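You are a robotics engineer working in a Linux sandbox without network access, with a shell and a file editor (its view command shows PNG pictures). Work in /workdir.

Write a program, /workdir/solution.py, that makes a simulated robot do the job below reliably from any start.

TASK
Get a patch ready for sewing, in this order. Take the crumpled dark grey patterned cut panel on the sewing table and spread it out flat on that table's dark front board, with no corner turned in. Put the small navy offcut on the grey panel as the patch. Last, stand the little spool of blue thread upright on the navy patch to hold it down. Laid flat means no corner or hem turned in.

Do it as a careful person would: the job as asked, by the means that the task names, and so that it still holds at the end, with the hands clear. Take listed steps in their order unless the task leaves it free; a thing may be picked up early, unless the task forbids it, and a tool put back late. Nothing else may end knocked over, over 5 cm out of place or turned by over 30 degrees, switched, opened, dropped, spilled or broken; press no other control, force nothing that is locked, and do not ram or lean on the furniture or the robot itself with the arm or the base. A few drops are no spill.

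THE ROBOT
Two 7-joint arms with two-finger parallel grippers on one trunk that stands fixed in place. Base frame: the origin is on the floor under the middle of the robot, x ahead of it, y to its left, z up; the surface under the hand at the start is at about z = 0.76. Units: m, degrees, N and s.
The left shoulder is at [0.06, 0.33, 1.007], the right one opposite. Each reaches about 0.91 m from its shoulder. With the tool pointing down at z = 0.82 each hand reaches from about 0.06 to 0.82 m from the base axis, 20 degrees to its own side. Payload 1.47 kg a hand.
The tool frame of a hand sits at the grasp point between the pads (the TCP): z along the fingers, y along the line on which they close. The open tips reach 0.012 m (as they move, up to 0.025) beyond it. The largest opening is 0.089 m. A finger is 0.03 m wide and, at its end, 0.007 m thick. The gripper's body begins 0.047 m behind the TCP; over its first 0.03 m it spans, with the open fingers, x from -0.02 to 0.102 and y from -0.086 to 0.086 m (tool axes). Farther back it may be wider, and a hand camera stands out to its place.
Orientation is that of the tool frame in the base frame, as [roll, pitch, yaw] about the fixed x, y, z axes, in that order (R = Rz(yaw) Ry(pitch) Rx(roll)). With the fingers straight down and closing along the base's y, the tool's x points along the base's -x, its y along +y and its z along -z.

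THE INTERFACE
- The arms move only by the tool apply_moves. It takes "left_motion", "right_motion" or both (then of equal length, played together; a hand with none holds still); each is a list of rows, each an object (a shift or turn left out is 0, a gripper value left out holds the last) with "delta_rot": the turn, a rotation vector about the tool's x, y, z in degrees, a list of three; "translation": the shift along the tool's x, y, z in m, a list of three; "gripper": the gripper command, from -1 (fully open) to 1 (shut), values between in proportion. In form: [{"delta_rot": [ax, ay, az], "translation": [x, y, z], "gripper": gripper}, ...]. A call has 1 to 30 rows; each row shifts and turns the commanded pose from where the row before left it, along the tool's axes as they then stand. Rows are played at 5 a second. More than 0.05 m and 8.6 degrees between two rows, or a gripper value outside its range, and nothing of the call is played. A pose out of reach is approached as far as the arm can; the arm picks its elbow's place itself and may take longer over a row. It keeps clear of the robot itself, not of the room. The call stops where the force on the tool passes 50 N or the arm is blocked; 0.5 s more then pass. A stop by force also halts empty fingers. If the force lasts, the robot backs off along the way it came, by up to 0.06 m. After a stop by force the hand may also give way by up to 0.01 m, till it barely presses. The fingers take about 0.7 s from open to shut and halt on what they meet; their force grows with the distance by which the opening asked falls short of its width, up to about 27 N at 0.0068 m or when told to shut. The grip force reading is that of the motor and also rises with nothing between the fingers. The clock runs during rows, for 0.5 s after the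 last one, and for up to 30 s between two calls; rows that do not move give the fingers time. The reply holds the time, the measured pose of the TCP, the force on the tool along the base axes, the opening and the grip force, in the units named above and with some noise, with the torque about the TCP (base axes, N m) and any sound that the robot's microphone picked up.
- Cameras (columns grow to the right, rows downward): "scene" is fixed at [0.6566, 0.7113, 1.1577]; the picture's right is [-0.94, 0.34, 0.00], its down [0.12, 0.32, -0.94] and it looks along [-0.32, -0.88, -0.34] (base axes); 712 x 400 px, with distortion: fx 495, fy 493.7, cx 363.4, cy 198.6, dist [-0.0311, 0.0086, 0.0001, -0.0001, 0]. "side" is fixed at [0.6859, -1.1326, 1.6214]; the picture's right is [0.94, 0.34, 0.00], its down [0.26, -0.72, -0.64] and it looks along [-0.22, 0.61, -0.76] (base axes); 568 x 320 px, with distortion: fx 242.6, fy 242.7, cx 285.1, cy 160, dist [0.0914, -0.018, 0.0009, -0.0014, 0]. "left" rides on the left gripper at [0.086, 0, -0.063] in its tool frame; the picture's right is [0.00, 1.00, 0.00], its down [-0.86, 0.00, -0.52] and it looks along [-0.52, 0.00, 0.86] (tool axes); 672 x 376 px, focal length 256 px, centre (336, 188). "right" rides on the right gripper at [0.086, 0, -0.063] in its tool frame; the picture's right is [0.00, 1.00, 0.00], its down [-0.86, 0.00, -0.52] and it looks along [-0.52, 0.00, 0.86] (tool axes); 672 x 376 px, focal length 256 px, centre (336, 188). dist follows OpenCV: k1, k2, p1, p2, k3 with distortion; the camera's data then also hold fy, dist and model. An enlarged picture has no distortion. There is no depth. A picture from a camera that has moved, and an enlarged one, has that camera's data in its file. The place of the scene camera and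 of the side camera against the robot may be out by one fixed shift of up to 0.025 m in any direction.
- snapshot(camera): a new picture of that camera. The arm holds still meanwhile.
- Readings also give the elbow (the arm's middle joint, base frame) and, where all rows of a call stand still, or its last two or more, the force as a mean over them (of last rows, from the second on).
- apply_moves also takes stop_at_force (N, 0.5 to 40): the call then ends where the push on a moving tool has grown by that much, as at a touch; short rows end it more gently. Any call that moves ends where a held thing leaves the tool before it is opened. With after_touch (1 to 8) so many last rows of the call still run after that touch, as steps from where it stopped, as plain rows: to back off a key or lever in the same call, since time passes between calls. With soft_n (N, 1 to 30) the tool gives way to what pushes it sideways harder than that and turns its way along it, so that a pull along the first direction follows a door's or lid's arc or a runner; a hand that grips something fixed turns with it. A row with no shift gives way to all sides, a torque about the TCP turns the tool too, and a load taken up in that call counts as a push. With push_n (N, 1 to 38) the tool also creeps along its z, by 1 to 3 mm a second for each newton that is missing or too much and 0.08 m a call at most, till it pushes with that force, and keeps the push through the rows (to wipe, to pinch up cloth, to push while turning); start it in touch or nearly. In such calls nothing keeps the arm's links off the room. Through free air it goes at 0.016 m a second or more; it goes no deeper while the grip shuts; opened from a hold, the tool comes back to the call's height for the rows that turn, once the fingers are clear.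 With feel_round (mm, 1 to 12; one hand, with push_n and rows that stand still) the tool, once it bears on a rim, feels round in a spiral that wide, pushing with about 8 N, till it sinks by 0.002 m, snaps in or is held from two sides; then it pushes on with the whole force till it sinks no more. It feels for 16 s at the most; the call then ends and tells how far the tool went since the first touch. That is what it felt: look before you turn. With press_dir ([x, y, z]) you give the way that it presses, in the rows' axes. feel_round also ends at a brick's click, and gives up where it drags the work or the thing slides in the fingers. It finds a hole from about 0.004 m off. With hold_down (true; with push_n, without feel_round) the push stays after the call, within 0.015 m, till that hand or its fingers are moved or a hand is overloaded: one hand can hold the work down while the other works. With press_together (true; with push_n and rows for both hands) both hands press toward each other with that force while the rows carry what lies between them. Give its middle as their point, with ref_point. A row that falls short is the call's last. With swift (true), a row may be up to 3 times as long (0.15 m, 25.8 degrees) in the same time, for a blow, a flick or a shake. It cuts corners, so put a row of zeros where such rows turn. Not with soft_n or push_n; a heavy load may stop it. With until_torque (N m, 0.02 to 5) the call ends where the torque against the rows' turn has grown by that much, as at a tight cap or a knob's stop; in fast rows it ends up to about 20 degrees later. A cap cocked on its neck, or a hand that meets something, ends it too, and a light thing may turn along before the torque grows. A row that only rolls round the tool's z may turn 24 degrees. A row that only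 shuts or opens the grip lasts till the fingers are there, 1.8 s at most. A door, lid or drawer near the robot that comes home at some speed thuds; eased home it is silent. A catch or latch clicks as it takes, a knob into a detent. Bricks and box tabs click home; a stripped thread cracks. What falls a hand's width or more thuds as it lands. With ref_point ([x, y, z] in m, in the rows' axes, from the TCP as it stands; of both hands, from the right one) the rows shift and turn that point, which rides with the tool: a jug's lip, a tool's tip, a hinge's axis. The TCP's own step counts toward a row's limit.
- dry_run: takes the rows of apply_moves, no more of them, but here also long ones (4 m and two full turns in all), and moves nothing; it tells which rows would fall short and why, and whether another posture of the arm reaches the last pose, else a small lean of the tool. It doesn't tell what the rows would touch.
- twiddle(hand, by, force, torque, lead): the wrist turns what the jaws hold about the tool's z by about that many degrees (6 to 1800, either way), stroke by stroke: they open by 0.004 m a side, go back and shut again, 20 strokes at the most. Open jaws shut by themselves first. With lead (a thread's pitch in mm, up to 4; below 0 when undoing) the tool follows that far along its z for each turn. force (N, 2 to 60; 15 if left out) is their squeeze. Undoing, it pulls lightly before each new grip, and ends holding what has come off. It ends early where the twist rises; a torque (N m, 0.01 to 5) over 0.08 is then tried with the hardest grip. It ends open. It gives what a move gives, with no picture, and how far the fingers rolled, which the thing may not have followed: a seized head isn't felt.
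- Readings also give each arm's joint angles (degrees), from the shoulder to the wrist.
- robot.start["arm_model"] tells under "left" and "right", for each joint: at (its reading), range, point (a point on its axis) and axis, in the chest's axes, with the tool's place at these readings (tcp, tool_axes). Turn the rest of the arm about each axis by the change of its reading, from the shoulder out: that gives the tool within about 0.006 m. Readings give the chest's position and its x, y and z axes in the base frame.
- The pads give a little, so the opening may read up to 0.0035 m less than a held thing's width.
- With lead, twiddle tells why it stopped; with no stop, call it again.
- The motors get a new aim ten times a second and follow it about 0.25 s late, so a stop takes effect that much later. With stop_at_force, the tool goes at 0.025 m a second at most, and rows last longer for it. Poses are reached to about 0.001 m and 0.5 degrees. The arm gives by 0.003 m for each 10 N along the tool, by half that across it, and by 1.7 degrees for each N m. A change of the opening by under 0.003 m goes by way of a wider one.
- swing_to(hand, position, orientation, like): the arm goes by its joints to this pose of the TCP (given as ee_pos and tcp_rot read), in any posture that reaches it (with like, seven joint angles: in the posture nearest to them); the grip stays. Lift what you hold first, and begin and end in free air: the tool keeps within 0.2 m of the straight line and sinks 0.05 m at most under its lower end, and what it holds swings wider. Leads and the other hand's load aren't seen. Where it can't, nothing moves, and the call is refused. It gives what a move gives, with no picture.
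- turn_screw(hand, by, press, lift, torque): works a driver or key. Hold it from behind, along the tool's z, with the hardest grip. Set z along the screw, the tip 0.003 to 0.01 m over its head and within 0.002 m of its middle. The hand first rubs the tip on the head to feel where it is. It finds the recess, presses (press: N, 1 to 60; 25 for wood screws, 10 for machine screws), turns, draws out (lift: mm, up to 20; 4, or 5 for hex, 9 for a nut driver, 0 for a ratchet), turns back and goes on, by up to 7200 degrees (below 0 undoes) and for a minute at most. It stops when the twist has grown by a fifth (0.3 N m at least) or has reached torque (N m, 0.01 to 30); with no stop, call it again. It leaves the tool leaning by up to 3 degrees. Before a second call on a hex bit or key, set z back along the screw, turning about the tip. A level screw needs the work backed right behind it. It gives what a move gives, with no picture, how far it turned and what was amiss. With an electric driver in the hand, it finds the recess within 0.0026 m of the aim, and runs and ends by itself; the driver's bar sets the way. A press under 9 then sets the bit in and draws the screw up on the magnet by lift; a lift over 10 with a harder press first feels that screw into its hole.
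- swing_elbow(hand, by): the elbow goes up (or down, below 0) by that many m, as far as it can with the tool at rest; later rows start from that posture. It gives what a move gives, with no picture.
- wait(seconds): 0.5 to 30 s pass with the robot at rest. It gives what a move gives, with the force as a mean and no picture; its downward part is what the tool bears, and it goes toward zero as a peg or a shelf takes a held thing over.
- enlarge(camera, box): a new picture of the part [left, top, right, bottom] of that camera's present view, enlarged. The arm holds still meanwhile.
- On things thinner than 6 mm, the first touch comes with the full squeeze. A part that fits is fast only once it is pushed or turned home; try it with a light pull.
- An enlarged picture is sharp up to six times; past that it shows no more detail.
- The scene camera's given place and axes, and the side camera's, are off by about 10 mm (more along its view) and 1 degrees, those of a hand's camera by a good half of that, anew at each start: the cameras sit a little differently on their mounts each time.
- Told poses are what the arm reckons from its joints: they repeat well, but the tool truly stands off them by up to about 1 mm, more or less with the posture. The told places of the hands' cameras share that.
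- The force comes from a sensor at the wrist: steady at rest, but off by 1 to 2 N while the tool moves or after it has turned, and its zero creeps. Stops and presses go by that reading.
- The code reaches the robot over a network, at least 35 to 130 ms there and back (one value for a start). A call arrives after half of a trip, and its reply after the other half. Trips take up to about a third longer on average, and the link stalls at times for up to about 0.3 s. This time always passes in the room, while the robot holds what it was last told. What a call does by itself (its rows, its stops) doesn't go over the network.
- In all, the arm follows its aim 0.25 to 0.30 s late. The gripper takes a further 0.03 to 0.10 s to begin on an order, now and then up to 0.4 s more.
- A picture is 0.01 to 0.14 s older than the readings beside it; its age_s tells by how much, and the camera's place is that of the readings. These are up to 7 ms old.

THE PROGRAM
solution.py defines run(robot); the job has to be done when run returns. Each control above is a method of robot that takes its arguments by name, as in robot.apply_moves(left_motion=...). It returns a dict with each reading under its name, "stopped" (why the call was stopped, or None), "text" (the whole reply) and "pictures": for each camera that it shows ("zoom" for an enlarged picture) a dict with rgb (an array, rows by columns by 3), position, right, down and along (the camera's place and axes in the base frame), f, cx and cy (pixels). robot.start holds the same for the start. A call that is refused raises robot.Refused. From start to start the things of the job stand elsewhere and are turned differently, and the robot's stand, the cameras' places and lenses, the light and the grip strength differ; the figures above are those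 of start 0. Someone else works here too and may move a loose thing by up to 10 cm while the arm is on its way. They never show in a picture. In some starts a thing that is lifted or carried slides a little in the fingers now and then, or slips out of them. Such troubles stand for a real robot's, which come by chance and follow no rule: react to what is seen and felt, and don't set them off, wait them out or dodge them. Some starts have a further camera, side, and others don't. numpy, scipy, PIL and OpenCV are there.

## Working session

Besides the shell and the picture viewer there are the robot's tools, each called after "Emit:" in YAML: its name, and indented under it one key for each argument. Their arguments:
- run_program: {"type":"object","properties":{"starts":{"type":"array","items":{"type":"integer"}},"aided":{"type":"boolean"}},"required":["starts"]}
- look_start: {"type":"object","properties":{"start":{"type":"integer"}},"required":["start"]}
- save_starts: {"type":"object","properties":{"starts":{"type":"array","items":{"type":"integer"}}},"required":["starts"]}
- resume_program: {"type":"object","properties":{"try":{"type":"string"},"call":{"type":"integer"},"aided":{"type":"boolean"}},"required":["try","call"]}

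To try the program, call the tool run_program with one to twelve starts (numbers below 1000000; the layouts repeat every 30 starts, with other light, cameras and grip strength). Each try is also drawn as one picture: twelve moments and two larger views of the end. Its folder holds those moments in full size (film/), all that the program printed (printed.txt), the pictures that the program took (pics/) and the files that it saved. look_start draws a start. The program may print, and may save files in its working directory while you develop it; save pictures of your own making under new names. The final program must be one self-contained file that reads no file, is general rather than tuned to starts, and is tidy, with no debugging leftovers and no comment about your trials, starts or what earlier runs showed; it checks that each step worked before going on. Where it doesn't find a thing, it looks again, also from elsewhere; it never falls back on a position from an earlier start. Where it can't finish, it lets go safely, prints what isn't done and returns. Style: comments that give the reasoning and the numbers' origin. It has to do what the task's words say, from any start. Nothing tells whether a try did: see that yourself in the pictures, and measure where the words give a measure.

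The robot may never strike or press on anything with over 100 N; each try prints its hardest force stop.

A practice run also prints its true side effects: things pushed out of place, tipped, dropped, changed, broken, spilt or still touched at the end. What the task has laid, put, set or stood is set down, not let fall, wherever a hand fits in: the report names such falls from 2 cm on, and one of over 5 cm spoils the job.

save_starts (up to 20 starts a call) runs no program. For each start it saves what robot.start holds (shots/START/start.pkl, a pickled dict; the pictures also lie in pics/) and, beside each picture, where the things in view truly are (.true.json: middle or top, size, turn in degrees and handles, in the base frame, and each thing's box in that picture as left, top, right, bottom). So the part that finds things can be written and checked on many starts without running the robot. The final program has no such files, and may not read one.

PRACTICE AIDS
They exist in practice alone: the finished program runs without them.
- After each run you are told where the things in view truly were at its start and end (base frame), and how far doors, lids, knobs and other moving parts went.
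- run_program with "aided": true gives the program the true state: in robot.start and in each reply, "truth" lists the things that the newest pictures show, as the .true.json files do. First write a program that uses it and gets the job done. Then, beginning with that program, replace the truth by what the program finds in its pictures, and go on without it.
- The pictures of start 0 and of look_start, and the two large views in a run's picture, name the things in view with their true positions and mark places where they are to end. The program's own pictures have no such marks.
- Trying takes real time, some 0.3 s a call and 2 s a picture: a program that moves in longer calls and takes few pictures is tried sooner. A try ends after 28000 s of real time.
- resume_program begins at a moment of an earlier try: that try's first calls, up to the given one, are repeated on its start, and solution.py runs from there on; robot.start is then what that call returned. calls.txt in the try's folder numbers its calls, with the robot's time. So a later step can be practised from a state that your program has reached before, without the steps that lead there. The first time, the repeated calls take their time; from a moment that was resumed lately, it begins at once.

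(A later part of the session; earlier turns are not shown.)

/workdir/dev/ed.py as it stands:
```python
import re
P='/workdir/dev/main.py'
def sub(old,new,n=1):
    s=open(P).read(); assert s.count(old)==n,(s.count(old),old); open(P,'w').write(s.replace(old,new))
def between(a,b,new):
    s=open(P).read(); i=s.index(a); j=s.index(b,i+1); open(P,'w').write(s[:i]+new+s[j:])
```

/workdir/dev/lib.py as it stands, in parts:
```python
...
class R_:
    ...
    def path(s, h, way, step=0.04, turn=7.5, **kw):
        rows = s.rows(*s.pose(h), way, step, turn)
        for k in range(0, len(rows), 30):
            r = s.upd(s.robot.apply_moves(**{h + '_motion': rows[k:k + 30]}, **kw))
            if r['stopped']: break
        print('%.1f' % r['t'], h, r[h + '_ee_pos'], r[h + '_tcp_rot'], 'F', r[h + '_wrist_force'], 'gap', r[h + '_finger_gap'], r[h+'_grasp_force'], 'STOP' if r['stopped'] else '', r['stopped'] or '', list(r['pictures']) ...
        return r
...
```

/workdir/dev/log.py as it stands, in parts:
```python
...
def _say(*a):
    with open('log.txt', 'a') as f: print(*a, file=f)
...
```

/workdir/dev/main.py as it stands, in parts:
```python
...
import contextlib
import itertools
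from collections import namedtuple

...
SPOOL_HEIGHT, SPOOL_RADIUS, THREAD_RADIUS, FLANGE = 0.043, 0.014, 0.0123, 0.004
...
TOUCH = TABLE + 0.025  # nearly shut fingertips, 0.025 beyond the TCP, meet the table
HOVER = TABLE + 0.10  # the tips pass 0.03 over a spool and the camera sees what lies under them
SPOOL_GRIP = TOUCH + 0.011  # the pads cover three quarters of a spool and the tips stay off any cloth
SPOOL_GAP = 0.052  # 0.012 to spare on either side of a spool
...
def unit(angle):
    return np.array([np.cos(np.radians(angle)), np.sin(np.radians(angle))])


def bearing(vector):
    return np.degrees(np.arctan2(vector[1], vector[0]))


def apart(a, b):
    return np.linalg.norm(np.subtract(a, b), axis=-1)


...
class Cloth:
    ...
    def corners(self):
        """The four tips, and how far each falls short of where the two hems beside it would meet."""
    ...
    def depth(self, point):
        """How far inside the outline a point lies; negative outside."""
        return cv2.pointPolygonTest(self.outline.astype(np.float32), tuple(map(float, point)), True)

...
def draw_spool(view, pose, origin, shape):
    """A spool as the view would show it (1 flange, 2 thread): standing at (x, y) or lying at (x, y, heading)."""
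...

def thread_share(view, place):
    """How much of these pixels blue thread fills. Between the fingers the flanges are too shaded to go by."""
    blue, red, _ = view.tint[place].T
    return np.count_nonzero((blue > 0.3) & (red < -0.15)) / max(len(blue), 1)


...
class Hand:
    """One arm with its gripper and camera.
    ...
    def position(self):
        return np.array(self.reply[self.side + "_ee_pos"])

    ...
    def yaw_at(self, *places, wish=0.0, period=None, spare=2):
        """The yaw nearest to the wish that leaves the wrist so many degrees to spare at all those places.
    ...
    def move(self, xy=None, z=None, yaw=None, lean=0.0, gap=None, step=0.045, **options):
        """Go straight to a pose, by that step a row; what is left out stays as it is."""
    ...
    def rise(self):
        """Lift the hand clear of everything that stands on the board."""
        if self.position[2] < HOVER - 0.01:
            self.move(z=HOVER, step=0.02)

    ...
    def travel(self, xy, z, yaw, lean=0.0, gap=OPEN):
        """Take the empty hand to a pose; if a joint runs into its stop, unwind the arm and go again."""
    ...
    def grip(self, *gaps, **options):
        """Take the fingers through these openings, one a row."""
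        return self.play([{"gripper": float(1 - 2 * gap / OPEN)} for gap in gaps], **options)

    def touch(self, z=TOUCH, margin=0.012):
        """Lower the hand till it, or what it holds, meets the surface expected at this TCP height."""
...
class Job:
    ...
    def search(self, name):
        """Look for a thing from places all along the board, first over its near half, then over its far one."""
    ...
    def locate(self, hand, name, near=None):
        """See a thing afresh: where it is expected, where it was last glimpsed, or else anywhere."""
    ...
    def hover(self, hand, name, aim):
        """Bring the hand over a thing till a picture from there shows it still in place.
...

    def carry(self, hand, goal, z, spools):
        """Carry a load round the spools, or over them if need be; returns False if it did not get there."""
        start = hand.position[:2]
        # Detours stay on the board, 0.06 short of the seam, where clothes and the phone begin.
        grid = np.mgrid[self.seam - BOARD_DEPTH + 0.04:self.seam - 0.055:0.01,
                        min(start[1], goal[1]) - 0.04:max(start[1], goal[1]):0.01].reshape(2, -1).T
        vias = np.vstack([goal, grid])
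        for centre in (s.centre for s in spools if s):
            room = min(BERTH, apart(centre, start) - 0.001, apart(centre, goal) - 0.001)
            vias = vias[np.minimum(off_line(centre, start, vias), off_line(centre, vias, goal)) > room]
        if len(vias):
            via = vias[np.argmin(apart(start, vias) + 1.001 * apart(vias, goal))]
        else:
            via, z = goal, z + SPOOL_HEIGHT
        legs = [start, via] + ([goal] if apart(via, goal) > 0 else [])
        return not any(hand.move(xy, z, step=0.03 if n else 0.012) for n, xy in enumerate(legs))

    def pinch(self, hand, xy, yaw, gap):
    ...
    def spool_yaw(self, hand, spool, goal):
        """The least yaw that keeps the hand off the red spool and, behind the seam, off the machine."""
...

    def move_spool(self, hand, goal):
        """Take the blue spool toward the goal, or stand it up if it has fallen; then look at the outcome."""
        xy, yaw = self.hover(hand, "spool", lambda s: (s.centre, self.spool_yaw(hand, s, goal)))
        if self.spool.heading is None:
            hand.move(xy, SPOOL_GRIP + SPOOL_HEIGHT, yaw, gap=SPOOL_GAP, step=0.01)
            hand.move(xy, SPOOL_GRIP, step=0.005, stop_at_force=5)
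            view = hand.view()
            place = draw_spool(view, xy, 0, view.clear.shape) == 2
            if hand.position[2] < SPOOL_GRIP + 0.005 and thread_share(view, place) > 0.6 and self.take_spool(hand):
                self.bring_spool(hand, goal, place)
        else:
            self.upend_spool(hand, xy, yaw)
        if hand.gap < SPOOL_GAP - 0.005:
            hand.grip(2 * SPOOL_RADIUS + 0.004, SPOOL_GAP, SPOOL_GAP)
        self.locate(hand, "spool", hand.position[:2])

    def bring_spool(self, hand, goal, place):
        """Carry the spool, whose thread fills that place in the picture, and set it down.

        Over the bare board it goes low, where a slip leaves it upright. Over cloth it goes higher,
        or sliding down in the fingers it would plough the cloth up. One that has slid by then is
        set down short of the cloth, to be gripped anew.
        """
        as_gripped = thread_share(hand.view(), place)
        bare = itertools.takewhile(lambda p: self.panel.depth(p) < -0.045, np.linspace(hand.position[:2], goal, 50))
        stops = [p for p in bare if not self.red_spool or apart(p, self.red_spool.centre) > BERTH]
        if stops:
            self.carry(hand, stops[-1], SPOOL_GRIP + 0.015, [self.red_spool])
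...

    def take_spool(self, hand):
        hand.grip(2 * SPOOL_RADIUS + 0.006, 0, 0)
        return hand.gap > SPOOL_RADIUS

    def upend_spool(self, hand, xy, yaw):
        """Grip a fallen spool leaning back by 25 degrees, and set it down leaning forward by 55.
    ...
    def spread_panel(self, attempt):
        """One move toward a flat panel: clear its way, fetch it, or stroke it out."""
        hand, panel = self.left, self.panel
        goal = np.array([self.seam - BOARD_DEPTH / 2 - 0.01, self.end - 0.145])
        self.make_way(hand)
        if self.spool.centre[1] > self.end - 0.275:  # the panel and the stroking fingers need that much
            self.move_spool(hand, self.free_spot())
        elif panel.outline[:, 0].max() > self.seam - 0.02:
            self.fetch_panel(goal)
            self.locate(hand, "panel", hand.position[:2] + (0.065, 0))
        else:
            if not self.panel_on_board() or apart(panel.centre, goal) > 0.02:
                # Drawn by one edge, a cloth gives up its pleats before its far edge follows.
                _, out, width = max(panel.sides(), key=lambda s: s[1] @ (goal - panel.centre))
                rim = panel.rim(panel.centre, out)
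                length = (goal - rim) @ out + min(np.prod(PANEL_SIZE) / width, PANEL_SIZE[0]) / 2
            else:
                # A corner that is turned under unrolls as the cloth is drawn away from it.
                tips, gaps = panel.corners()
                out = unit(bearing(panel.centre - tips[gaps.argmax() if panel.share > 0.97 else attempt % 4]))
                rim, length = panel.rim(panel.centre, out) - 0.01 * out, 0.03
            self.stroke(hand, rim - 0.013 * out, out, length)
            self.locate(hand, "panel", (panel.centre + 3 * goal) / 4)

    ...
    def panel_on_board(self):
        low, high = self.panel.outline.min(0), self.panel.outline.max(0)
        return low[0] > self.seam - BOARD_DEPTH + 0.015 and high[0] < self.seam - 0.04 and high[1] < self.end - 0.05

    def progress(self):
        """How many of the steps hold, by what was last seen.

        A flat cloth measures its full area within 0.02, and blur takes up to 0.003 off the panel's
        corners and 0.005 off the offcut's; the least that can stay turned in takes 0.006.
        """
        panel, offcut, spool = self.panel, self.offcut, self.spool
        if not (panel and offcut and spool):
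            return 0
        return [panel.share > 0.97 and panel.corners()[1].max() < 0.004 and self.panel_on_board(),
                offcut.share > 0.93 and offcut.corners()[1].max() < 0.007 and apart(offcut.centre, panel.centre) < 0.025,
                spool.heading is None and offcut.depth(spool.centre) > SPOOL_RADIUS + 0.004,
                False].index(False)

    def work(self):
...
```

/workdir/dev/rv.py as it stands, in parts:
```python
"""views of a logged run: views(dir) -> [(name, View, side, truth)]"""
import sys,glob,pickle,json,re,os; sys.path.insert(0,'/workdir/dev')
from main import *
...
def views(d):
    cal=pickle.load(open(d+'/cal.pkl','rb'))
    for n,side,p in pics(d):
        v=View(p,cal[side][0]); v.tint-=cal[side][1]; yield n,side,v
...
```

View /tmp/m.png

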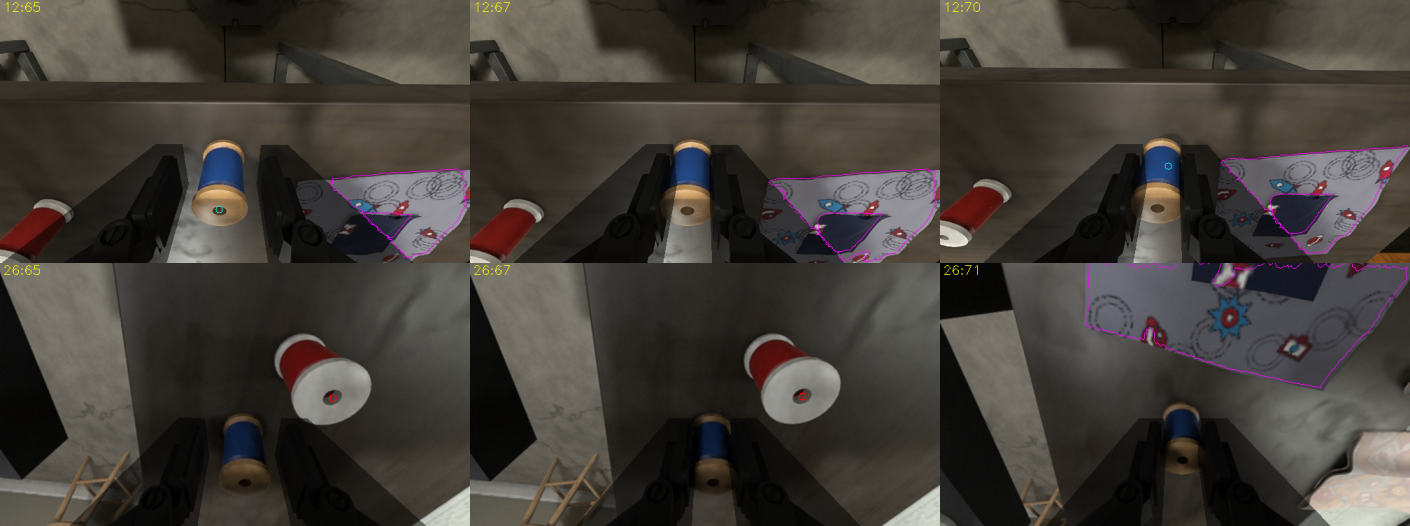

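```bash
cd /workdir && cp dev/main.py dev/main_015.py
cat > /tmp/e.py <<'E'
import sys; sys.path.insert(0,'/workdir/dev')
from ed import *
sub('''    def carry(self, hand, goal, z, spools):
        """Carry a load round the spools, or over them if need be; returns False if it did not get there."""
''','''    def carry(self, hand, goal, z, spools, slipped=None):
        """Carry a load round the spools, or over them if need be; returns False if it did not get there.

        A load that has slipped down in the fingers would plough the cloth up. So one with a
        slipped() test goes in hops of 0.02 near the panel, and stops once the test says so.
        """
''')
sub('''        legs = [start, via] + ([goal] if apart(via, goal) > 0 else [])
        return not any(hand.move(xy, z, step=0.03 if n else 0.012) for n, xy in enumerate(legs))
''','''        stops = [start]
        for corner in [via, goal] if apart(via, goal) > 0 else [goal]:
            hops = np.linspace(stops[-1], corner, int(apart(stops[-1], corner) / 0.02) + 2)[1:-1]
            stops += [hop for hop in hops if slipped and self.panel.depth(hop) > -0.04] + [corner]
        return not any(hand.move(xy, z, step=0.03 if n else 0.012) or slipped and slipped()
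                       for n, xy in enumerate(stops))
''')
between("    def move_spool(self","    def take_spool",'''    def move_spool(self, hand, goal):
        """Take the blue spool toward the goal, or stand it up if it has fallen; then look at the outcome."""
        xy, yaw = self.hover(hand, "spool", lambda s: (s.centre, self.spool_yaw(hand, s, goal)))
        if self.spool.heading is None:
            self.shift_spool(hand, xy, yaw, goal)
        else:
            self.upend_spool(hand, xy, yaw)
        if hand.gap < SPOOL_GAP - 0.005:
            hand.grip(2 * SPOOL_RADIUS + 0.004, SPOOL_GAP, SPOOL_GAP)
        self.locate(hand, "spool", hand.position[:2])

    def shift_spool(self, hand, xy, yaw, goal):
        """Grip a standing spool deeply and carry it low, so that it stays upright if it slips."""
        hand.move(xy, SPOOL_GRIP + SPOOL_HEIGHT, yaw, gap=SPOOL_GAP, step=0.01)
        hand.move(xy, SPOOL_GRIP, step=0.005, stop_at_force=5)
        view = hand.view()
        thread = np.argwhere(draw_spool(view, xy, 0, view.clear.shape) == 2)
        if hand.position[2] > SPOOL_GRIP + 0.005 or thread_share(view, thread) < 0.6 or not self.take_spool(hand):
            return
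        top = thread[-len(thread) // 3:]  # the upper flange sinks over this part as the spool slides
        as_gripped = thread_share(hand.view(), top)
        self.carry(hand, goal, SPOOL_GRIP + 0.018, [self.red_spool],
                   slipped=lambda: thread_share(hand.view(), top) < as_gripped / 2)
        if hand.gap > SPOOL_RADIUS:
            hand.touch(SPOOL_GRIP, margin=0.03)

''')
sub('''def thread_share(view, place):''','''def thread_share(view, pixels):''')
sub("view.tint[place].T","view.tint[tuple(pixels.T)].T")
sub("import itertools\n","")
sub('''        return [panel.share > 0.97 and panel.corners()[1].max() < 0.004 and self.panel_on_board(),
                offcut.share > 0.93 and offcut.corners()[1].max() < 0.007 and apart(offcut.centre, panel.centre) < 0.025,
                spool.heading is None and offcut.depth(spool.centre) > SPOOL_RADIUS + 0.004,
                False].index(False)
''','''        spread = panel.share > 0.98 and panel.corners()[1].max() < 0.004 and self.panel_on_board()
        laid = offcut.share > 0.93 and offcut.corners()[1].max() < 0.007 and apart(offcut.centre, panel.centre) < 0.025
        stood = spool.heading is None and offcut.depth(spool.centre) > SPOOL_RADIUS + 0.004
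        return [spread, laid, stood, False].index(False)
''')
sub("panel.share > 0.97 else","panel.share > 0.98 else")
E
python3 /tmp/e.py; cat > /tmp/t.py <<'E'
import sys; sys.path.insert(0,'/workdir/dev')
from rv import *
for d in sorted(glob.glob('/workdir/runs/015_*')):
    L=open(d+'/log.txt').read().split('\n'); V={n:v for n,s,v in views(d)}; out=d[-8:]; top=None
    for i,l in enumerate(L):
        m=re.search(r'(?:SEE|;) spool \[ *([-\d.]+) +([-\d.]+) *\]',l)
        if m: xy=np.array([float(m[1]),float(m[2])])
        m=re.match(r'(\d+) snapshot',l)
        if m and int(m[1])>19:
            nxt=next(x for x in L[i+1:] if 'TRUE' not in x); prv=next(x for x in L[i-1::-1] if 'TRUE' not in x)
            if 'SEE' in nxt: continue
            v=V[int(m[1])]
            if "force': 5" in prv:
                th=np.argwhere(draw_spool(v,xy,0,v.clear.shape)==2); top=th[-len(th)//3:]; out+=f' | all {thread_share(v,th):.2f} top'
            else: out+=f' {thread_share(v,top):.2f}'
    print(out)
E
python3 /tmp/t.py
```

```text
_start12 | all 0.87 top 0.84 0.69 | all 0.68 top 0.77 0.76 | all 0.87 top 0.78 0.78
_start17 | all 0.88 top 0.82 0.80
_start19 | all 0.87 top 0.95 | all 0.81 top 0.75 0.74
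_start26 | all 0.73 top 0.40 0.00 | all 0.78 top 0.61 0.61
_start29 | all 0.80 top 0.60 0.62
5_start3 | all 0.83 top 0.89 0.94
```

```bash
cd /workdir && cat > /tmp/e.py <<'E'
import sys; sys.path.insert(0,'/workdir/dev')
from ed import *
sub('''    blue, red, _ = view.tint[tuple(pixels.T)].T
    return np.count_nonzero((blue > 0.3) & (red < -0.15)) / max(len(blue), 1)
''','''    return np.count_nonzero(view.tint[..., 0][tuple(pixels.T)] > 0.18) / max(len(pixels), 1)
''')
E
python3 /tmp/e.py; python3 /tmp/t.py
```

```text
_start12 | all 0.91 top 0.97 0.86 | all 0.77 top 0.90 0.90 | all 0.92 top 0.97 0.97
_start17 | all 0.92 top 0.97 0.96
_start19 | all 0.91 top 1.00 | all 0.89 top 0.91 0.90
_start26 | all 0.84 top 0.72 0.00 | all 0.85 top 0.74 0.73
_start29 | all 0.87 top 0.77 0.78
5_start3 | all 0.90 top 1.00 0.99
```

```bash
cd /workdir && cat > dev/e9.py <<'E'

# ---- fault injection
_rng = None; _done = set(); FAULTS = {'panel', 'offcut', 'knock', 'knock2'}
def _once(k):
    if k in _done or k not in FAULTS: return False
    _done.add(k); _say('   SEE FAULT', k.upper()); return True
_move = Hand.move
def _mv(self, xy=None, z=None, *a, **k):
    if xy is not None and 0.001 < self.gap < 0.006 and apart(xy, self.position[:2]) > .08 and _once('panel' if self.side == 'left' else 'offcut'):
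        f = _rng.uniform(.15, .95); p = self.position[:2]
        _move(self, p + (np.array(xy) - p) * (f - .12), z, *a, **k); _move(self, p + (np.array(xy) - p) * f, z, gap=.012); _move(self, z=HOVER); self.grip(0, 0)
        return 'lost'
    return _move(self, xy, z, *a, **k)
Hand.move = _mv
_ms = Job.move_spool
def _knock(self, hand):
    c = self.spool.centre; d = unit(_rng.uniform(0, 360))
    if c[0] < self.seam - .2: d[0] = abs(d[0])
    if c[0] > self.seam - .1: d[0] = -abs(d[0])
    hand.travel(c - .035 * d, HOVER, hand.yaw_at(c, wish=bearing(d) + 90, period=180), gap=0)
    hand.move(z=TOUCH + .037); hand.move(c + .01 * d, step=.008); hand.rise(); self.locate(hand, 'spool', c + .03 * d)
def _m(self, hand, goal):
    if hand is self.right and _once('knock'): _knock(self, hand)
    _ms(self, hand, goal)
    if self.progress() == 3 and _once('knock2'): _knock(self, hand)
Job.move_spool = _m
_sv = Job.survey
def _s(self):
    global _rng
    _rng = np.random.default_rng(int(self.left.robot.start['pictures']['right']['rgb'].sum())); _sv(self)
Job.survey = _s
E
cat dev/main.py dev/e9.py dev/log.py > solution.py
```

```text
(no output)
```

Emit:
run_program:
  starts: [0,9,22,23,28]
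  aided: true

```text
start 0: the program ran to its end; ended at 76 s after 56 calls; force stops 0; side effects: none; picture: runs/016_start0/film.png
truly, at the start (base frame, m): grey cut panel middle [0.582, 0.131, 0.769], its own corners [[0.505, 0.182, 0.76], [0.5, 0.08, 0.76], [0.653, 0.084, 0.76], [0.665, 0.165, 0.761]], 59% lying open; dark front board top [0.355, -0.41, 0.76], turned -90.0 degrees; navy offcut middle [0.38, -0.292, 0.761], its own corners [[0.341, -0.264, 0.76], [0.349, -0.323, 0.761], [0.418, -0.321, 0.76], [0.41, -0.263, 0.767]], 100% lying open; thread spool middle [0.334, -0.098, 0.781], turned -67.0 degrees; left needle tension knob middle [0.608, -0.453, 1.031], turned to 90.0 degrees (shut 0.0, open 180.0); pair of shorts middle [0.64, -0.014, 0.773], its own corners (two of the hem, then the upper outer ends) [[0.463, 0.1, 0.762], [0.475, -0.155, 0.763], [0.81, -0.078, 0.792], [0.812, 0.074, 0.778]], the middle of its top edge [0.807, -0.004, 0.768], 67% lying open; phone connector middle [0.553, 0.201, 0.763], turned -90.0 degrees; oil filler lid middle [0.686, -0.335, 1.058], turned to -0.0 degrees (shut 0.0, open 110.0); middle needle tension knob middle [0.608, -0.475, 0.979], turned to 90.0 degrees (shut 0.0, open 180.0); small printed cut panel middle [0.685, 0.057, 0.768], its own corners [[0.616, 0.111, 0.791], [0.602, 0.006, 0.76], [0.755, 0.014, 0.761], [0.756, 0.137, 0.773]], 60% lying open; foot pressure knob middle [0.702, -0.199, 1.074], turned to 90.0 degrees (shut 0.0, open 180.0); phone middle [0.605, -0.274, 0.818], turned 90.0 degrees; large thread cone middle [0.687, 0.302, 1.004], turned -90.0 degrees; needle bar middle [0.688, -0.202, 0.883], slid to 0.0 (shut 0.0, open 0.018); right needle tension knob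 middle [0.614, -0.495, 0.936], turned to 90.0 degrees (shut 0.0, open 180.0); thread spool middle [0.305, -0.46, 0.781], turned -90.0 degrees
truly, at the end (base frame, m): grey cut panel middle [0.516, 0.156, 0.77], its own corners [[0.441, 0.163, 0.76], [0.436, 0.102, 0.762], [0.602, 0.106, 0.763], [0.584, 0.189, 0.762]], 61% lying open; dark front board top [0.355, -0.41, 0.76], turned -90.0 degrees; navy offcut middle [0.38, -0.292, 0.761], its own corners [[0.341, -0.264, 0.76], [0.349, -0.323, 0.761], [0.418, -0.321, 0.76], [0.41, -0.263, 0.767]], 100% lying open; thread spool middle [0.334, -0.098, 0.781], turned -67.0 degrees; phone connector middle [0.553, 0.201, 0.763], turned -89.0 degrees; thread spool middle [0.305, -0.46, 0.781], turned -90.0 degrees; left needle tension knob middle [0.608, -0.453, 1.031], turned to 90.0 degrees (shut 0.0, open 180.0); middle needle tension knob middle [0.608, -0.475, 0.979], turned to 90.0 degrees (shut 0.0, open 180.0); large thread cone middle [0.687, 0.302, 1.004], turned -90.0 degrees; right needle tension knob middle [0.614, -0.495, 0.936], turned to 90.0 degrees (shut 0.0, open 180.0); charging cable middle [0.709, 0.197, 0.796]; pair of shorts middle [0.64, -0.014, 0.773], its own corners (two of the hem, then the upper outer ends) [[0.461, 0.098, 0.762], [0.475, -0.155, 0.763], [0.81, -0.078, 0.792], [0.812, 0.074, 0.778]], the middle of its top edge [0.807, -0.004, 0.768], 68% lying open; spreader tension knob middle [0.613, -0.508, 0.889], turned to 90.0 degrees (shut 0.0, open 180.0); small printed cut panel middle [0.685, 0.059, 0.767], its own corners [[0.605, 0.129, 0.763], [0.602, 0.006, 0.76], [0.755, 0.014, 0.761], [0.758, 0.136, 0.774]], 64% lying open; looper tension knob middle [0.604, -0.515, 0.851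], turned to 90.0 degrees (shut 0.0, open 180.0); phone middle [0.605, -0.274, 0.818], turned 90.0 degrees
truly, parts that move: left needle tension knob turns from 0 (shut) to 180 (open) degrees: 90 at the start, 90 to 90 on the way, 90 at the end; oil filler lid turns from 0 (shut) to 110 (open) degrees: -0 at the start, -0 to -0 on the way, -0 at the end; middle needle tension knob turns from 0 (shut) to 180 (open) degrees: 90 at the start, 90 to 90 on the way, 90 at the end; foot pressure knob turns from 0 (shut) to 180 (open) degrees: 90 at the start, 90 to 90 on the way, 90 at the end; needle bar slides from 0 (shut) to 18 (open) mm: 0 at the start, 0 to 0 on the way, 0 at the end; right needle tension knob turns from 0 (shut) to 180 (open) degrees: 90 at the start, 90 to 90 on the way, 90 at the end; looper cover door turns from 0 (shut) to 80 (open) degrees: -0 at the start, -0 to -0 on the way, -0 at the end; spreader tension knob turns from 0 (shut) to 180 (open) degrees: 90 at the start, 90 to 90 on the way, 90 at the end
Not done: spreading the grey panel, laying the navy patch on it, standing the blue spool on the patch (the panel could not be pinned down).

start 9: the program ran to its end; ended at 66 s after 50 calls; force stops 0; side effects: none; picture: runs/016_start9/film.png
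truly, at the start (base frame, m): grey cut panel middle [0.632, 0.081, 0.769], its own corners [[0.555, 0.132, 0.76], [0.55, 0.03, 0.76], [0.703, 0.034, 0.76], [0.715, 0.115, 0.761]], 59% lying open; dark front board top [0.405, -0.46, 0.76], turned -90.0 degrees; navy offcut middle [0.43, -0.342, 0.761], its own corners [[0.391, -0.314, 0.76], [0.399, -0.373, 0.761], [0.468, -0.371, 0.76], [0.46, -0.313, 0.767]], 100% lying open; thread spool middle [0.358, -0.161, 0.781], turned -137.0 degrees; left needle tension knob middle [0.658, -0.503, 1.031], turned to 90.0 degrees (shut 0.0, open 180.0); phone connector middle [0.603, 0.151, 0.763], turned -90.0 degrees; middle needle tension knob middle [0.658, -0.525, 0.979], turned to 90.0 degrees (shut 0.0, open 180.0); phone middle [0.655, -0.324, 0.818], turned 90.0 degrees; oil filler lid middle [0.736, -0.385, 1.058], turned to -0.0 degrees (shut 0.0, open 110.0); pair of shorts middle [0.69, -0.064, 0.773], its own corners (two of the hem, then the upper outer ends) [[0.513, 0.05, 0.762], [0.525, -0.205, 0.763], [0.86, -0.128, 0.792], [0.862, 0.024, 0.778]], the middle of its top edge [0.857, -0.054, 0.768], 67% lying open; thread spool middle [0.355, -0.553, 0.781], turned -90.0 degrees; right needle tension knob middle [0.664, -0.545, 0.936], turned to 90.0 degrees (shut 0.0, open 180.0); large thread cone middle [0.737, 0.252, 1.004], turned -90.0 degrees; small printed cut panel middle [0.735, 0.007, 0.768], its own corners [[0.666, 0.061, 0.791], [0.652, -0.044, 0.76], [0.805, -0.036, 0.761], [0.806, 0.087, 0.773]], 60% lying open; needle bar middle [0.738, -0.252, 0.883], slid to 0.0 (shut 0.0, open 0.018); looper cover door middle [0.676, -0.446, 0.812], turned to -0.0 degrees (shut 0.0, open 80.0)
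truly, at the end (base frame, m): grey cut panel middle [0.545, 0.104, 0.774], its own corners [[0.477, 0.115, 0.76], [0.46, 0.06, 0.762], [0.626, 0.051, 0.763], [0.612, 0.138, 0.762]], 56% lying open; dark front board top [0.405, -0.46, 0.76], turned -90.0 degrees; navy offcut middle [0.43, -0.342, 0.761], its own corners [[0.391, -0.314, 0.76], [0.399, -0.373, 0.761], [0.468, -0.371, 0.76], [0.46, -0.313, 0.767]], 100% lying open; thread spool middle [0.358, -0.161, 0.781], turned -137.0 degrees; thread spool middle [0.355, -0.553, 0.781], turned -90.0 degrees; large thread cone middle [0.737, 0.252, 1.004], turned -90.0 degrees; charging cable middle [0.759, 0.147, 0.796]; pair of shorts middle [0.69, -0.064, 0.773], its own corners (two of the hem, then the upper outer ends) [[0.511, 0.049, 0.762], [0.525, -0.205, 0.763], [0.86, -0.128, 0.792], [0.862, 0.024, 0.778]], the middle of its top edge [0.857, -0.054, 0.768], 68% lying open; left needle tension knob middle [0.658, -0.503, 1.031], turned to 90.0 degrees (shut 0.0, open 180.0); small printed cut panel middle [0.735, 0.009, 0.767], its own corners [[0.655, 0.079, 0.763], [0.652, -0.044, 0.76], [0.805, -0.036, 0.761], [0.808, 0.086, 0.774]], 64% lying open; middle needle tension knob middle [0.658, -0.525, 0.979], turned to 90.0 degrees (shut 0.0, open 180.0); right needle tension knob middle [0.664, -0.545, 0.936], turned to 90.0 degrees (shut 0.0, open 180.0); mottled offcut middle [0.754, 0.262, 0.772], its own corners [[0.689, 0.295, 0.76], [0.687, 0.226, 0.766], [0.807, 0.226, 0.795], [0.809, 0.322, 0.762]], 54% lying open; red cut panel middle [0.671, 0.346, 0.77], its own corners [[0.588, 0.39, 0.76], [0.602, 0.222, 0.76], [0.739, 0.311, 0.796], [0.751, 0.445, 0.76]], 54% lying open; spreader tension knob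 middle [0.663, -0.558, 0.889], turned to 90.0 degrees (shut 0.0, open 180.0); large thread cone middle [0.85, 0.221, 1.012], turned -90.0 degrees
truly, parts that move: left needle tension knob turns from 0 (shut) to 180 (open) degrees: 90 at the start, 90 to 90 on the way, 90 at the end; middle needle tension knob turns from 0 (shut) to 180 (open) degrees: 90 at the start, 90 to 90 on the way, 90 at the end; oil filler lid turns from 0 (shut) to 110 (open) degrees: -0 at the start, -0 to -0 on the way, -0 at the end; right needle tension knob turns from 0 (shut) to 180 (open) degrees: 90 at the start, 90 to 90 on the way, 90 at the end; needle bar slides from 0 (shut) to 18 (open) mm: 0 at the start, 0 to 0 on the way, 0 at the end; looper cover door turns from 0 (shut) to 80 (open) degrees: -0 at the start, -0 to -0 on the way, -0 at the end; presser foot slides from 0 (shut) to 8 (open) mm: -0 at the start, -0 to -0 on the way, -0 at the end; spreader tension knob turns from 0 (shut) to 180 (open) degrees: 90 at the start, 90 to 90 on the way, 90 at the end
Not done: spreading the grey panel, laying the navy patch on it, standing the blue spool on the patch (the panel could not be pinned down).

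start 22: the program ran to its end; ended at 307 s after 236 calls; force stops 0; side effects: none; picture: runs/016_start22/film.png
truly, at the start (base frame, m): grey cut panel middle [0.632, 0.181, 0.769], its own corners [[0.555, 0.232, 0.76], [0.55, 0.13, 0.76], [0.703, 0.134, 0.76], [0.715, 0.215, 0.761]], 59% lying open; dark front board top [0.405, -0.36, 0.76], turned -90.0 degrees; navy offcut middle [0.43, -0.242, 0.761], its own corners [[0.391, -0.214, 0.76], [0.399, -0.273, 0.761], [0.468, -0.271, 0.76], [0.46, -0.213, 0.767]], 100% lying open; thread spool middle [0.369, -0.225, 0.781], turned -17.0 degrees; left needle tension knob middle [0.658, -0.403, 1.031], turned to 90.0 degrees (shut 0.0, open 180.0); middle needle tension knob middle [0.658, -0.425, 0.979], turned to 90.0 degrees (shut 0.0, open 180.0); thread spool middle [0.355, -0.354, 0.781], turned -90.0 degrees; right needle tension knob middle [0.664, -0.445, 0.936], turned to 90.0 degrees (shut 0.0, open 180.0); spreader tension knob middle [0.663, -0.458, 0.889], turned to 90.0 degrees (shut 0.0, open 180.0); oil filler lid middle [0.736, -0.285, 1.058], turned to -0.0 degrees (shut 0.0, open 110.0); looper tension knob middle [0.654, -0.466, 0.851], turned to 90.0 degrees (shut 0.0, open 180.0); phone middle [0.655, -0.224, 0.818], turned 90.0 degrees; looper cover door middle [0.676, -0.346, 0.812], turned to -0.0 degrees (shut 0.0, open 80.0); phone connector middle [0.603, 0.251, 0.763], turned -90.0 degrees; folded steel cover middle [0.643, -0.328, 0.764], turned -90.0 degrees; large thread cone middle [0.737, 0.352, 1.004], turned -90.0 degrees
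truly, at the end (base frame, m): grey cut panel middle [0.388, 0.113, 0.761], its own corners [[0.316, 0.198, 0.761], [0.295, 0.056, 0.763], [0.458, 0.027, 0.761], [0.479, 0.17, 0.76]], 100% lying open; dark front board top [0.405, -0.36, 0.76], turned -90.0 degrees; navy offcut middle [0.389, 0.113, 0.762], its own corners [[0.355, 0.146, 0.763], [0.354, 0.087, 0.762], [0.423, 0.08, 0.762], [0.424, 0.139, 0.763]], 100% lying open; thread spool middle [0.389, 0.11, 0.783], turned -9.0 degrees; phone connector middle [0.603, 0.251, 0.763], turned -89.0 degrees; pair of shorts middle [0.69, 0.036, 0.773], its own corners (two of the hem, then the upper outer ends) [[0.512, 0.149, 0.762], [0.526, -0.105, 0.763], [0.86, -0.028, 0.792], [0.862, 0.124, 0.778]], the middle of its top edge [0.857, 0.046, 0.768], 68% lying open; small printed cut panel middle [0.735, 0.109, 0.767], its own corners [[0.655, 0.179, 0.763], [0.652, 0.056, 0.76], [0.805, 0.064, 0.761], [0.809, 0.186, 0.774]], 64% lying open; large thread cone middle [0.737, 0.352, 1.004], turned -90.0 degrees; charging cable middle [0.759, 0.247, 0.796]; red cut panel middle [0.671, 0.446, 0.77], its own corners [[0.588, 0.49, 0.76], [0.602, 0.322, 0.76], [0.739, 0.411, 0.796], [0.751, 0.545, 0.76]], 54% lying open; needle bar middle [0.738, -0.152, 0.883], slid to 0.0 (shut 0.0, open 0.018); foot pressure knob middle [0.752, -0.149, 1.074], turned to 90.0 degrees (shut 0.0, open 180.0); presser foot middle [0.747, -0.152, 0.853], slid to -0.0 (shut 0.0, open 0.008); phone middle [0.655, -0.224, 0.818], turned 90.0 degrees
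truly, parts that move: left needle tension knob turns from 0 (shut) to 180 (open) degrees: 90 at the start, 90 to 90 on the way, 90 at the end; middle needle tension knob turns from 0 (shut) to 180 (open) degrees: 90 at the start, 90 to 90 on the way, 90 at the end; right needle tension knob turns from 0 (shut) to 180 (open) degrees: 90 at the start, 90 to 90 on the way, 90 at the end; spreader tension knob turns from 0 (shut) to 180 (open) degrees: 90 at the start, 90 to 90 on the way, 90 at the end; oil filler lid turns from 0 (shut) to 110 (open) degrees: -0 at the start, -0 to -0 on the way, -0 at the end; looper tension knob turns from 0 (shut) to 180 (open) degrees: 90 at the start, 90 to 90 on the way, 90 at the end; looper cover door turns from 0 (shut) to 80 (open) degrees: -0 at the start, -0 to -0 on the way, -0 at the end; foot pressure knob turns from 0 (shut) to 180 (open) degrees: 90 at the start, 90 to 90 on the way, 90 at the end
Done: the panel lies flat on the board, the patch on it, and the spool stands on the patch.

start 23: the program ran to its end; ended at 72 s after 56 calls; force stops 0; side effects: none; picture: runs/016_start23/film.png
truly, at the start (base frame, m): grey cut panel middle [0.582, 0.131, 0.769], its own corners [[0.505, 0.182, 0.76], [0.5, 0.08, 0.76], [0.653, 0.084, 0.76], [0.665, 0.165, 0.761]], 59% lying open; dark front board top [0.355, -0.41, 0.76], turned -90.0 degrees; navy offcut middle [0.38, -0.292, 0.761], its own corners [[0.341, -0.264, 0.76], [0.349, -0.323, 0.761], [0.418, -0.321, 0.76], [0.41, -0.263, 0.767]], 100% lying open; thread spool middle [0.407, -0.126, 0.781], turned -161.0 degrees; left needle tension knob middle [0.608, -0.453, 1.031], turned to 90.0 degrees (shut 0.0, open 180.0); middle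 needle tension knob middle [0.608, -0.475, 0.979], turned to 90.0 degrees (shut 0.0, open 180.0); phone connector middle [0.553, 0.201, 0.763], turned -90.0 degrees; oil filler lid middle [0.686, -0.335, 1.058], turned to -0.0 degrees (shut 0.0, open 110.0); large thread cone middle [0.687, 0.302, 1.004], turned -90.0 degrees; thread spool middle [0.253, -0.36, 0.781], turned -90.0 degrees; right needle tension knob middle [0.614, -0.495, 0.936], turned to 90.0 degrees (shut 0.0, open 180.0); phone middle [0.605, -0.274, 0.818], turned 90.0 degrees; pair of shorts middle [0.64, -0.014, 0.773], its own corners (two of the hem, then the upper outer ends) [[0.463, 0.1, 0.762], [0.475, -0.155, 0.763], [0.81, -0.078, 0.792], [0.812, 0.074, 0.778]], the middle of its top edge [0.807, -0.004, 0.768], 67% lying open; spreader tension knob middle [0.613, -0.508, 0.889], turned to 90.0 degrees (shut 0.0, open 180.0); small printed cut panel middle [0.685, 0.057, 0.768], its own corners [[0.616, 0.111, 0.791], [0.602, 0.006, 0.76], [0.755, 0.014, 0.761], [0.756, 0.137, 0.773]], 60% lying open; charging cable middle [0.708, 0.2, 0.799]
truly, at the end (base frame, m): grey cut panel middle [0.56, 0.15, 0.775], its own corners [[0.485, 0.139, 0.76], [0.478, 0.108, 0.762], [0.643, 0.093, 0.76], [0.621, 0.19, 0.766]], 59% lying open; dark front board top [0.355, -0.41, 0.76], turned -90.0 degrees; navy offcut middle [0.38, -0.292, 0.761], its own corners [[0.341, -0.264, 0.76], [0.349, -0.323, 0.761], [0.418, -0.321, 0.76], [0.41, -0.263, 0.767]], 100% lying open; thread spool middle [0.407, -0.126, 0.781], turned -161.0 degrees; phone connector middle [0.553, 0.201, 0.763], turned -89.0 degrees; thread spool middle [0.253, -0.36, 0.781], turned -90.0 degrees; left needle tension knob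 middle [0.608, -0.453, 1.031], turned to 90.0 degrees (shut 0.0, open 180.0); large thread cone middle [0.687, 0.302, 1.004], turned -90.0 degrees; middle needle tension knob middle [0.608, -0.475, 0.979], turned to 90.0 degrees (shut 0.0, open 180.0); right needle tension knob middle [0.614, -0.495, 0.936], turned to 90.0 degrees (shut 0.0, open 180.0); charging cable middle [0.709, 0.197, 0.796]; pair of shorts middle [0.64, -0.014, 0.773], its own corners (two of the hem, then the upper outer ends) [[0.462, 0.1, 0.762], [0.475, -0.155, 0.763], [0.81, -0.078, 0.792], [0.812, 0.074, 0.778]], the middle of its top edge [0.807, -0.004, 0.768], 68% lying open; spreader tension knob middle [0.613, -0.508, 0.889], turned to 90.0 degrees (shut 0.0, open 180.0); small printed cut panel middle [0.685, 0.059, 0.767], its own corners [[0.605, 0.129, 0.763], [0.602, 0.006, 0.76], [0.755, 0.014, 0.761], [0.759, 0.136, 0.774]], 64% lying open; looper tension knob middle [0.604, -0.515, 0.851], turned to 90.0 degrees (shut 0.0, open 180.0); phone middle [0.605, -0.274, 0.818], turned 90.0 degrees
truly, parts that move: left needle tension knob turns from 0 (shut) to 180 (open) degrees: 90 at the start, 90 to 90 on the way, 90 at the end; middle needle tension knob turns from 0 (shut) to 180 (open) degrees: 90 at the start, 90 to 90 on the way, 90 at the end; oil filler lid turns from 0 (shut) to 110 (open) degrees: -0 at the start, -0 to -0 on the way, -0 at the end; right needle tension knob turns from 0 (shut) to 180 (open) degrees: 90 at the start, 90 to 90 on the way, 90 at the end; spreader tension knob turns from 0 (shut) to 180 (open) degrees: 90 at the start, 90 to 90 on the way, 90 at the end; looper cover door turns from 0 (shut) to 80 (open) degrees: -0 at the start, -0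 to -0 on the way, -0 at the end; looper tension knob turns from 0 (shut) to 180 (open) degrees: 90 at the start, 90 to 90 on the way, 90 at the end; needle bar slides from 0 (shut) to 18 (open) mm: 0 at the start, 0 to 0 on the way, 0 at the end
Not done: spreading the grey panel, laying the navy patch on it, standing the blue spool on the patch (the panel could not be pinned down).

start 28: the program ran to its end; ended at 207 s after 160 calls; force stops 0; side effects: none; picture: runs/016_start28/film.png
truly, at the start (base frame, m): grey cut panel middle [0.582, 0.181, 0.769], its own corners [[0.505, 0.232, 0.76], [0.5, 0.13, 0.76], [0.653, 0.134, 0.76], [0.665, 0.215, 0.761]], 59% lying open; dark front board top [0.355, -0.36, 0.76], turned -90.0 degrees; navy offcut middle [0.38, -0.242, 0.761], its own corners [[0.341, -0.214, 0.76], [0.349, -0.273, 0.761], [0.418, -0.271, 0.76], [0.41, -0.213, 0.767]], 100% lying open; thread spool middle [0.298, -0.168, 0.781], turned -160.0 degrees; left needle tension knob middle [0.608, -0.403, 1.031], turned to 90.0 degrees (shut 0.0, open 180.0); middle needle tension knob middle [0.608, -0.425, 0.979], turned to 90.0 degrees (shut 0.0, open 180.0); oil filler lid middle [0.686, -0.285, 1.058], turned to -0.0 degrees (shut 0.0, open 110.0); thread spool middle [0.305, -0.382, 0.781], turned -90.0 degrees; right needle tension knob middle [0.614, -0.445, 0.936], turned to 90.0 degrees (shut 0.0, open 180.0); phone connector middle [0.553, 0.251, 0.763], turned -90.0 degrees; pair of shorts middle [0.64, 0.036, 0.773], its own corners (two of the hem, then the upper outer ends) [[0.463, 0.15, 0.762], [0.476, -0.105, 0.763], [0.81, -0.028, 0.792], [0.812, 0.124, 0.778]], the middle of its top edge [0.807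, 0.046, 0.768], 67% lying open; large thread cone middle [0.687, 0.352, 1.004], turned -90.0 degrees; phone middle [0.605, -0.224, 0.818], turned 90.0 degrees; spreader tension knob middle [0.613, -0.458, 0.889], turned to 90.0 degrees (shut 0.0, open 180.0); foot pressure knob middle [0.702, -0.149, 1.074], turned to 90.0 degrees (shut 0.0, open 180.0); small printed cut panel middle [0.685, 0.107, 0.768], its own corners [[0.616, 0.161, 0.791], [0.602, 0.056, 0.76], [0.755, 0.064, 0.761], [0.756, 0.187, 0.773]], 60% lying open
truly, at the end (base frame, m): grey cut panel middle [0.36, 0.147, 0.761], its own corners [[0.264, 0.206, 0.76], [0.29, 0.064, 0.762], [0.454, 0.088, 0.762], [0.426, 0.231, 0.76]], 100% lying open; dark front board top [0.355, -0.36, 0.76], turned -90.0 degrees; navy offcut middle [0.364, 0.06, 0.762], its own corners [[0.325, 0.089, 0.762], [0.332, 0.031, 0.764], [0.401, 0.031, 0.76], [0.395, 0.09, 0.762]], 100% lying open; thread spool middle [0.298, -0.168, 0.781], turned -160.0 degrees; thread spool middle [0.305, -0.382, 0.781], turned -90.0 degrees; left needle tension knob middle [0.608, -0.403, 1.031], turned to 90.0 degrees (shut 0.0, open 180.0); middle needle tension knob middle [0.608, -0.425, 0.979], turned to 90.0 degrees (shut 0.0, open 180.0); right needle tension knob middle [0.614, -0.445, 0.936], turned to 90.0 degrees (shut 0.0, open 180.0); phone connector middle [0.553, 0.251, 0.763], turned -89.0 degrees; spreader tension knob middle [0.613, -0.458, 0.889], turned to 90.0 degrees (shut 0.0, open 180.0); looper tension knob middle [0.604, -0.465, 0.851], turned to 90.0 degrees (shut 0.0, open 180.0); pair of shorts middle [0.64, 0.036, 0.773], its own corners (two of the hem, then the upper outer ends) [[0.46, 0.148, 0.762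], [0.476, -0.105, 0.763], [0.81, -0.028, 0.792], [0.812, 0.124, 0.778]], the middle of its top edge [0.807, 0.046, 0.768], 68% lying open; looper cover door middle [0.626, -0.346, 0.812], turned to -0.0 degrees (shut 0.0, open 80.0); oil filler lid middle [0.686, -0.285, 1.058], turned to -0.0 degrees (shut 0.0, open 110.0); phone middle [0.605, -0.224, 0.818], turned 90.0 degrees; folded steel cover middle [0.593, -0.328, 0.764], turned -90.0 degrees
truly, parts that move: left needle tension knob turns from 0 (shut) to 180 (open) degrees: 90 at the start, 90 to 90 on the way, 90 at the end; middle needle tension knob turns from 0 (shut) to 180 (open) degrees: 90 at the start, 90 to 90 on the way, 90 at the end; oil filler lid turns from 0 (shut) to 110 (open) degrees: -0 at the start, -0 to -0 on the way, -0 at the end; right needle tension knob turns from 0 (shut) to 180 (open) degrees: 90 at the start, 90 to 90 on the way, 90 at the end; spreader tension knob turns from 0 (shut) to 180 (open) degrees: 90 at the start, 90 to 90 on the way, 90 at the end; foot pressure knob turns from 0 (shut) to 180 (open) degrees: 90 at the start, 90 to 90 on the way, 90 at the end; looper tension knob turns from 0 (shut) to 180 (open) degrees: 90 at the start, 90 to 90 on the way, 90 at the end; looper cover door turns from 0 (shut) to 80 (open) degrees: -0 at the start, -0 to -0 on the way, -0 at the end
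Not done: spreading the grey panel, laying the navy patch on it, standing the blue spool on the patch (repeated attempts did not get it right).
```

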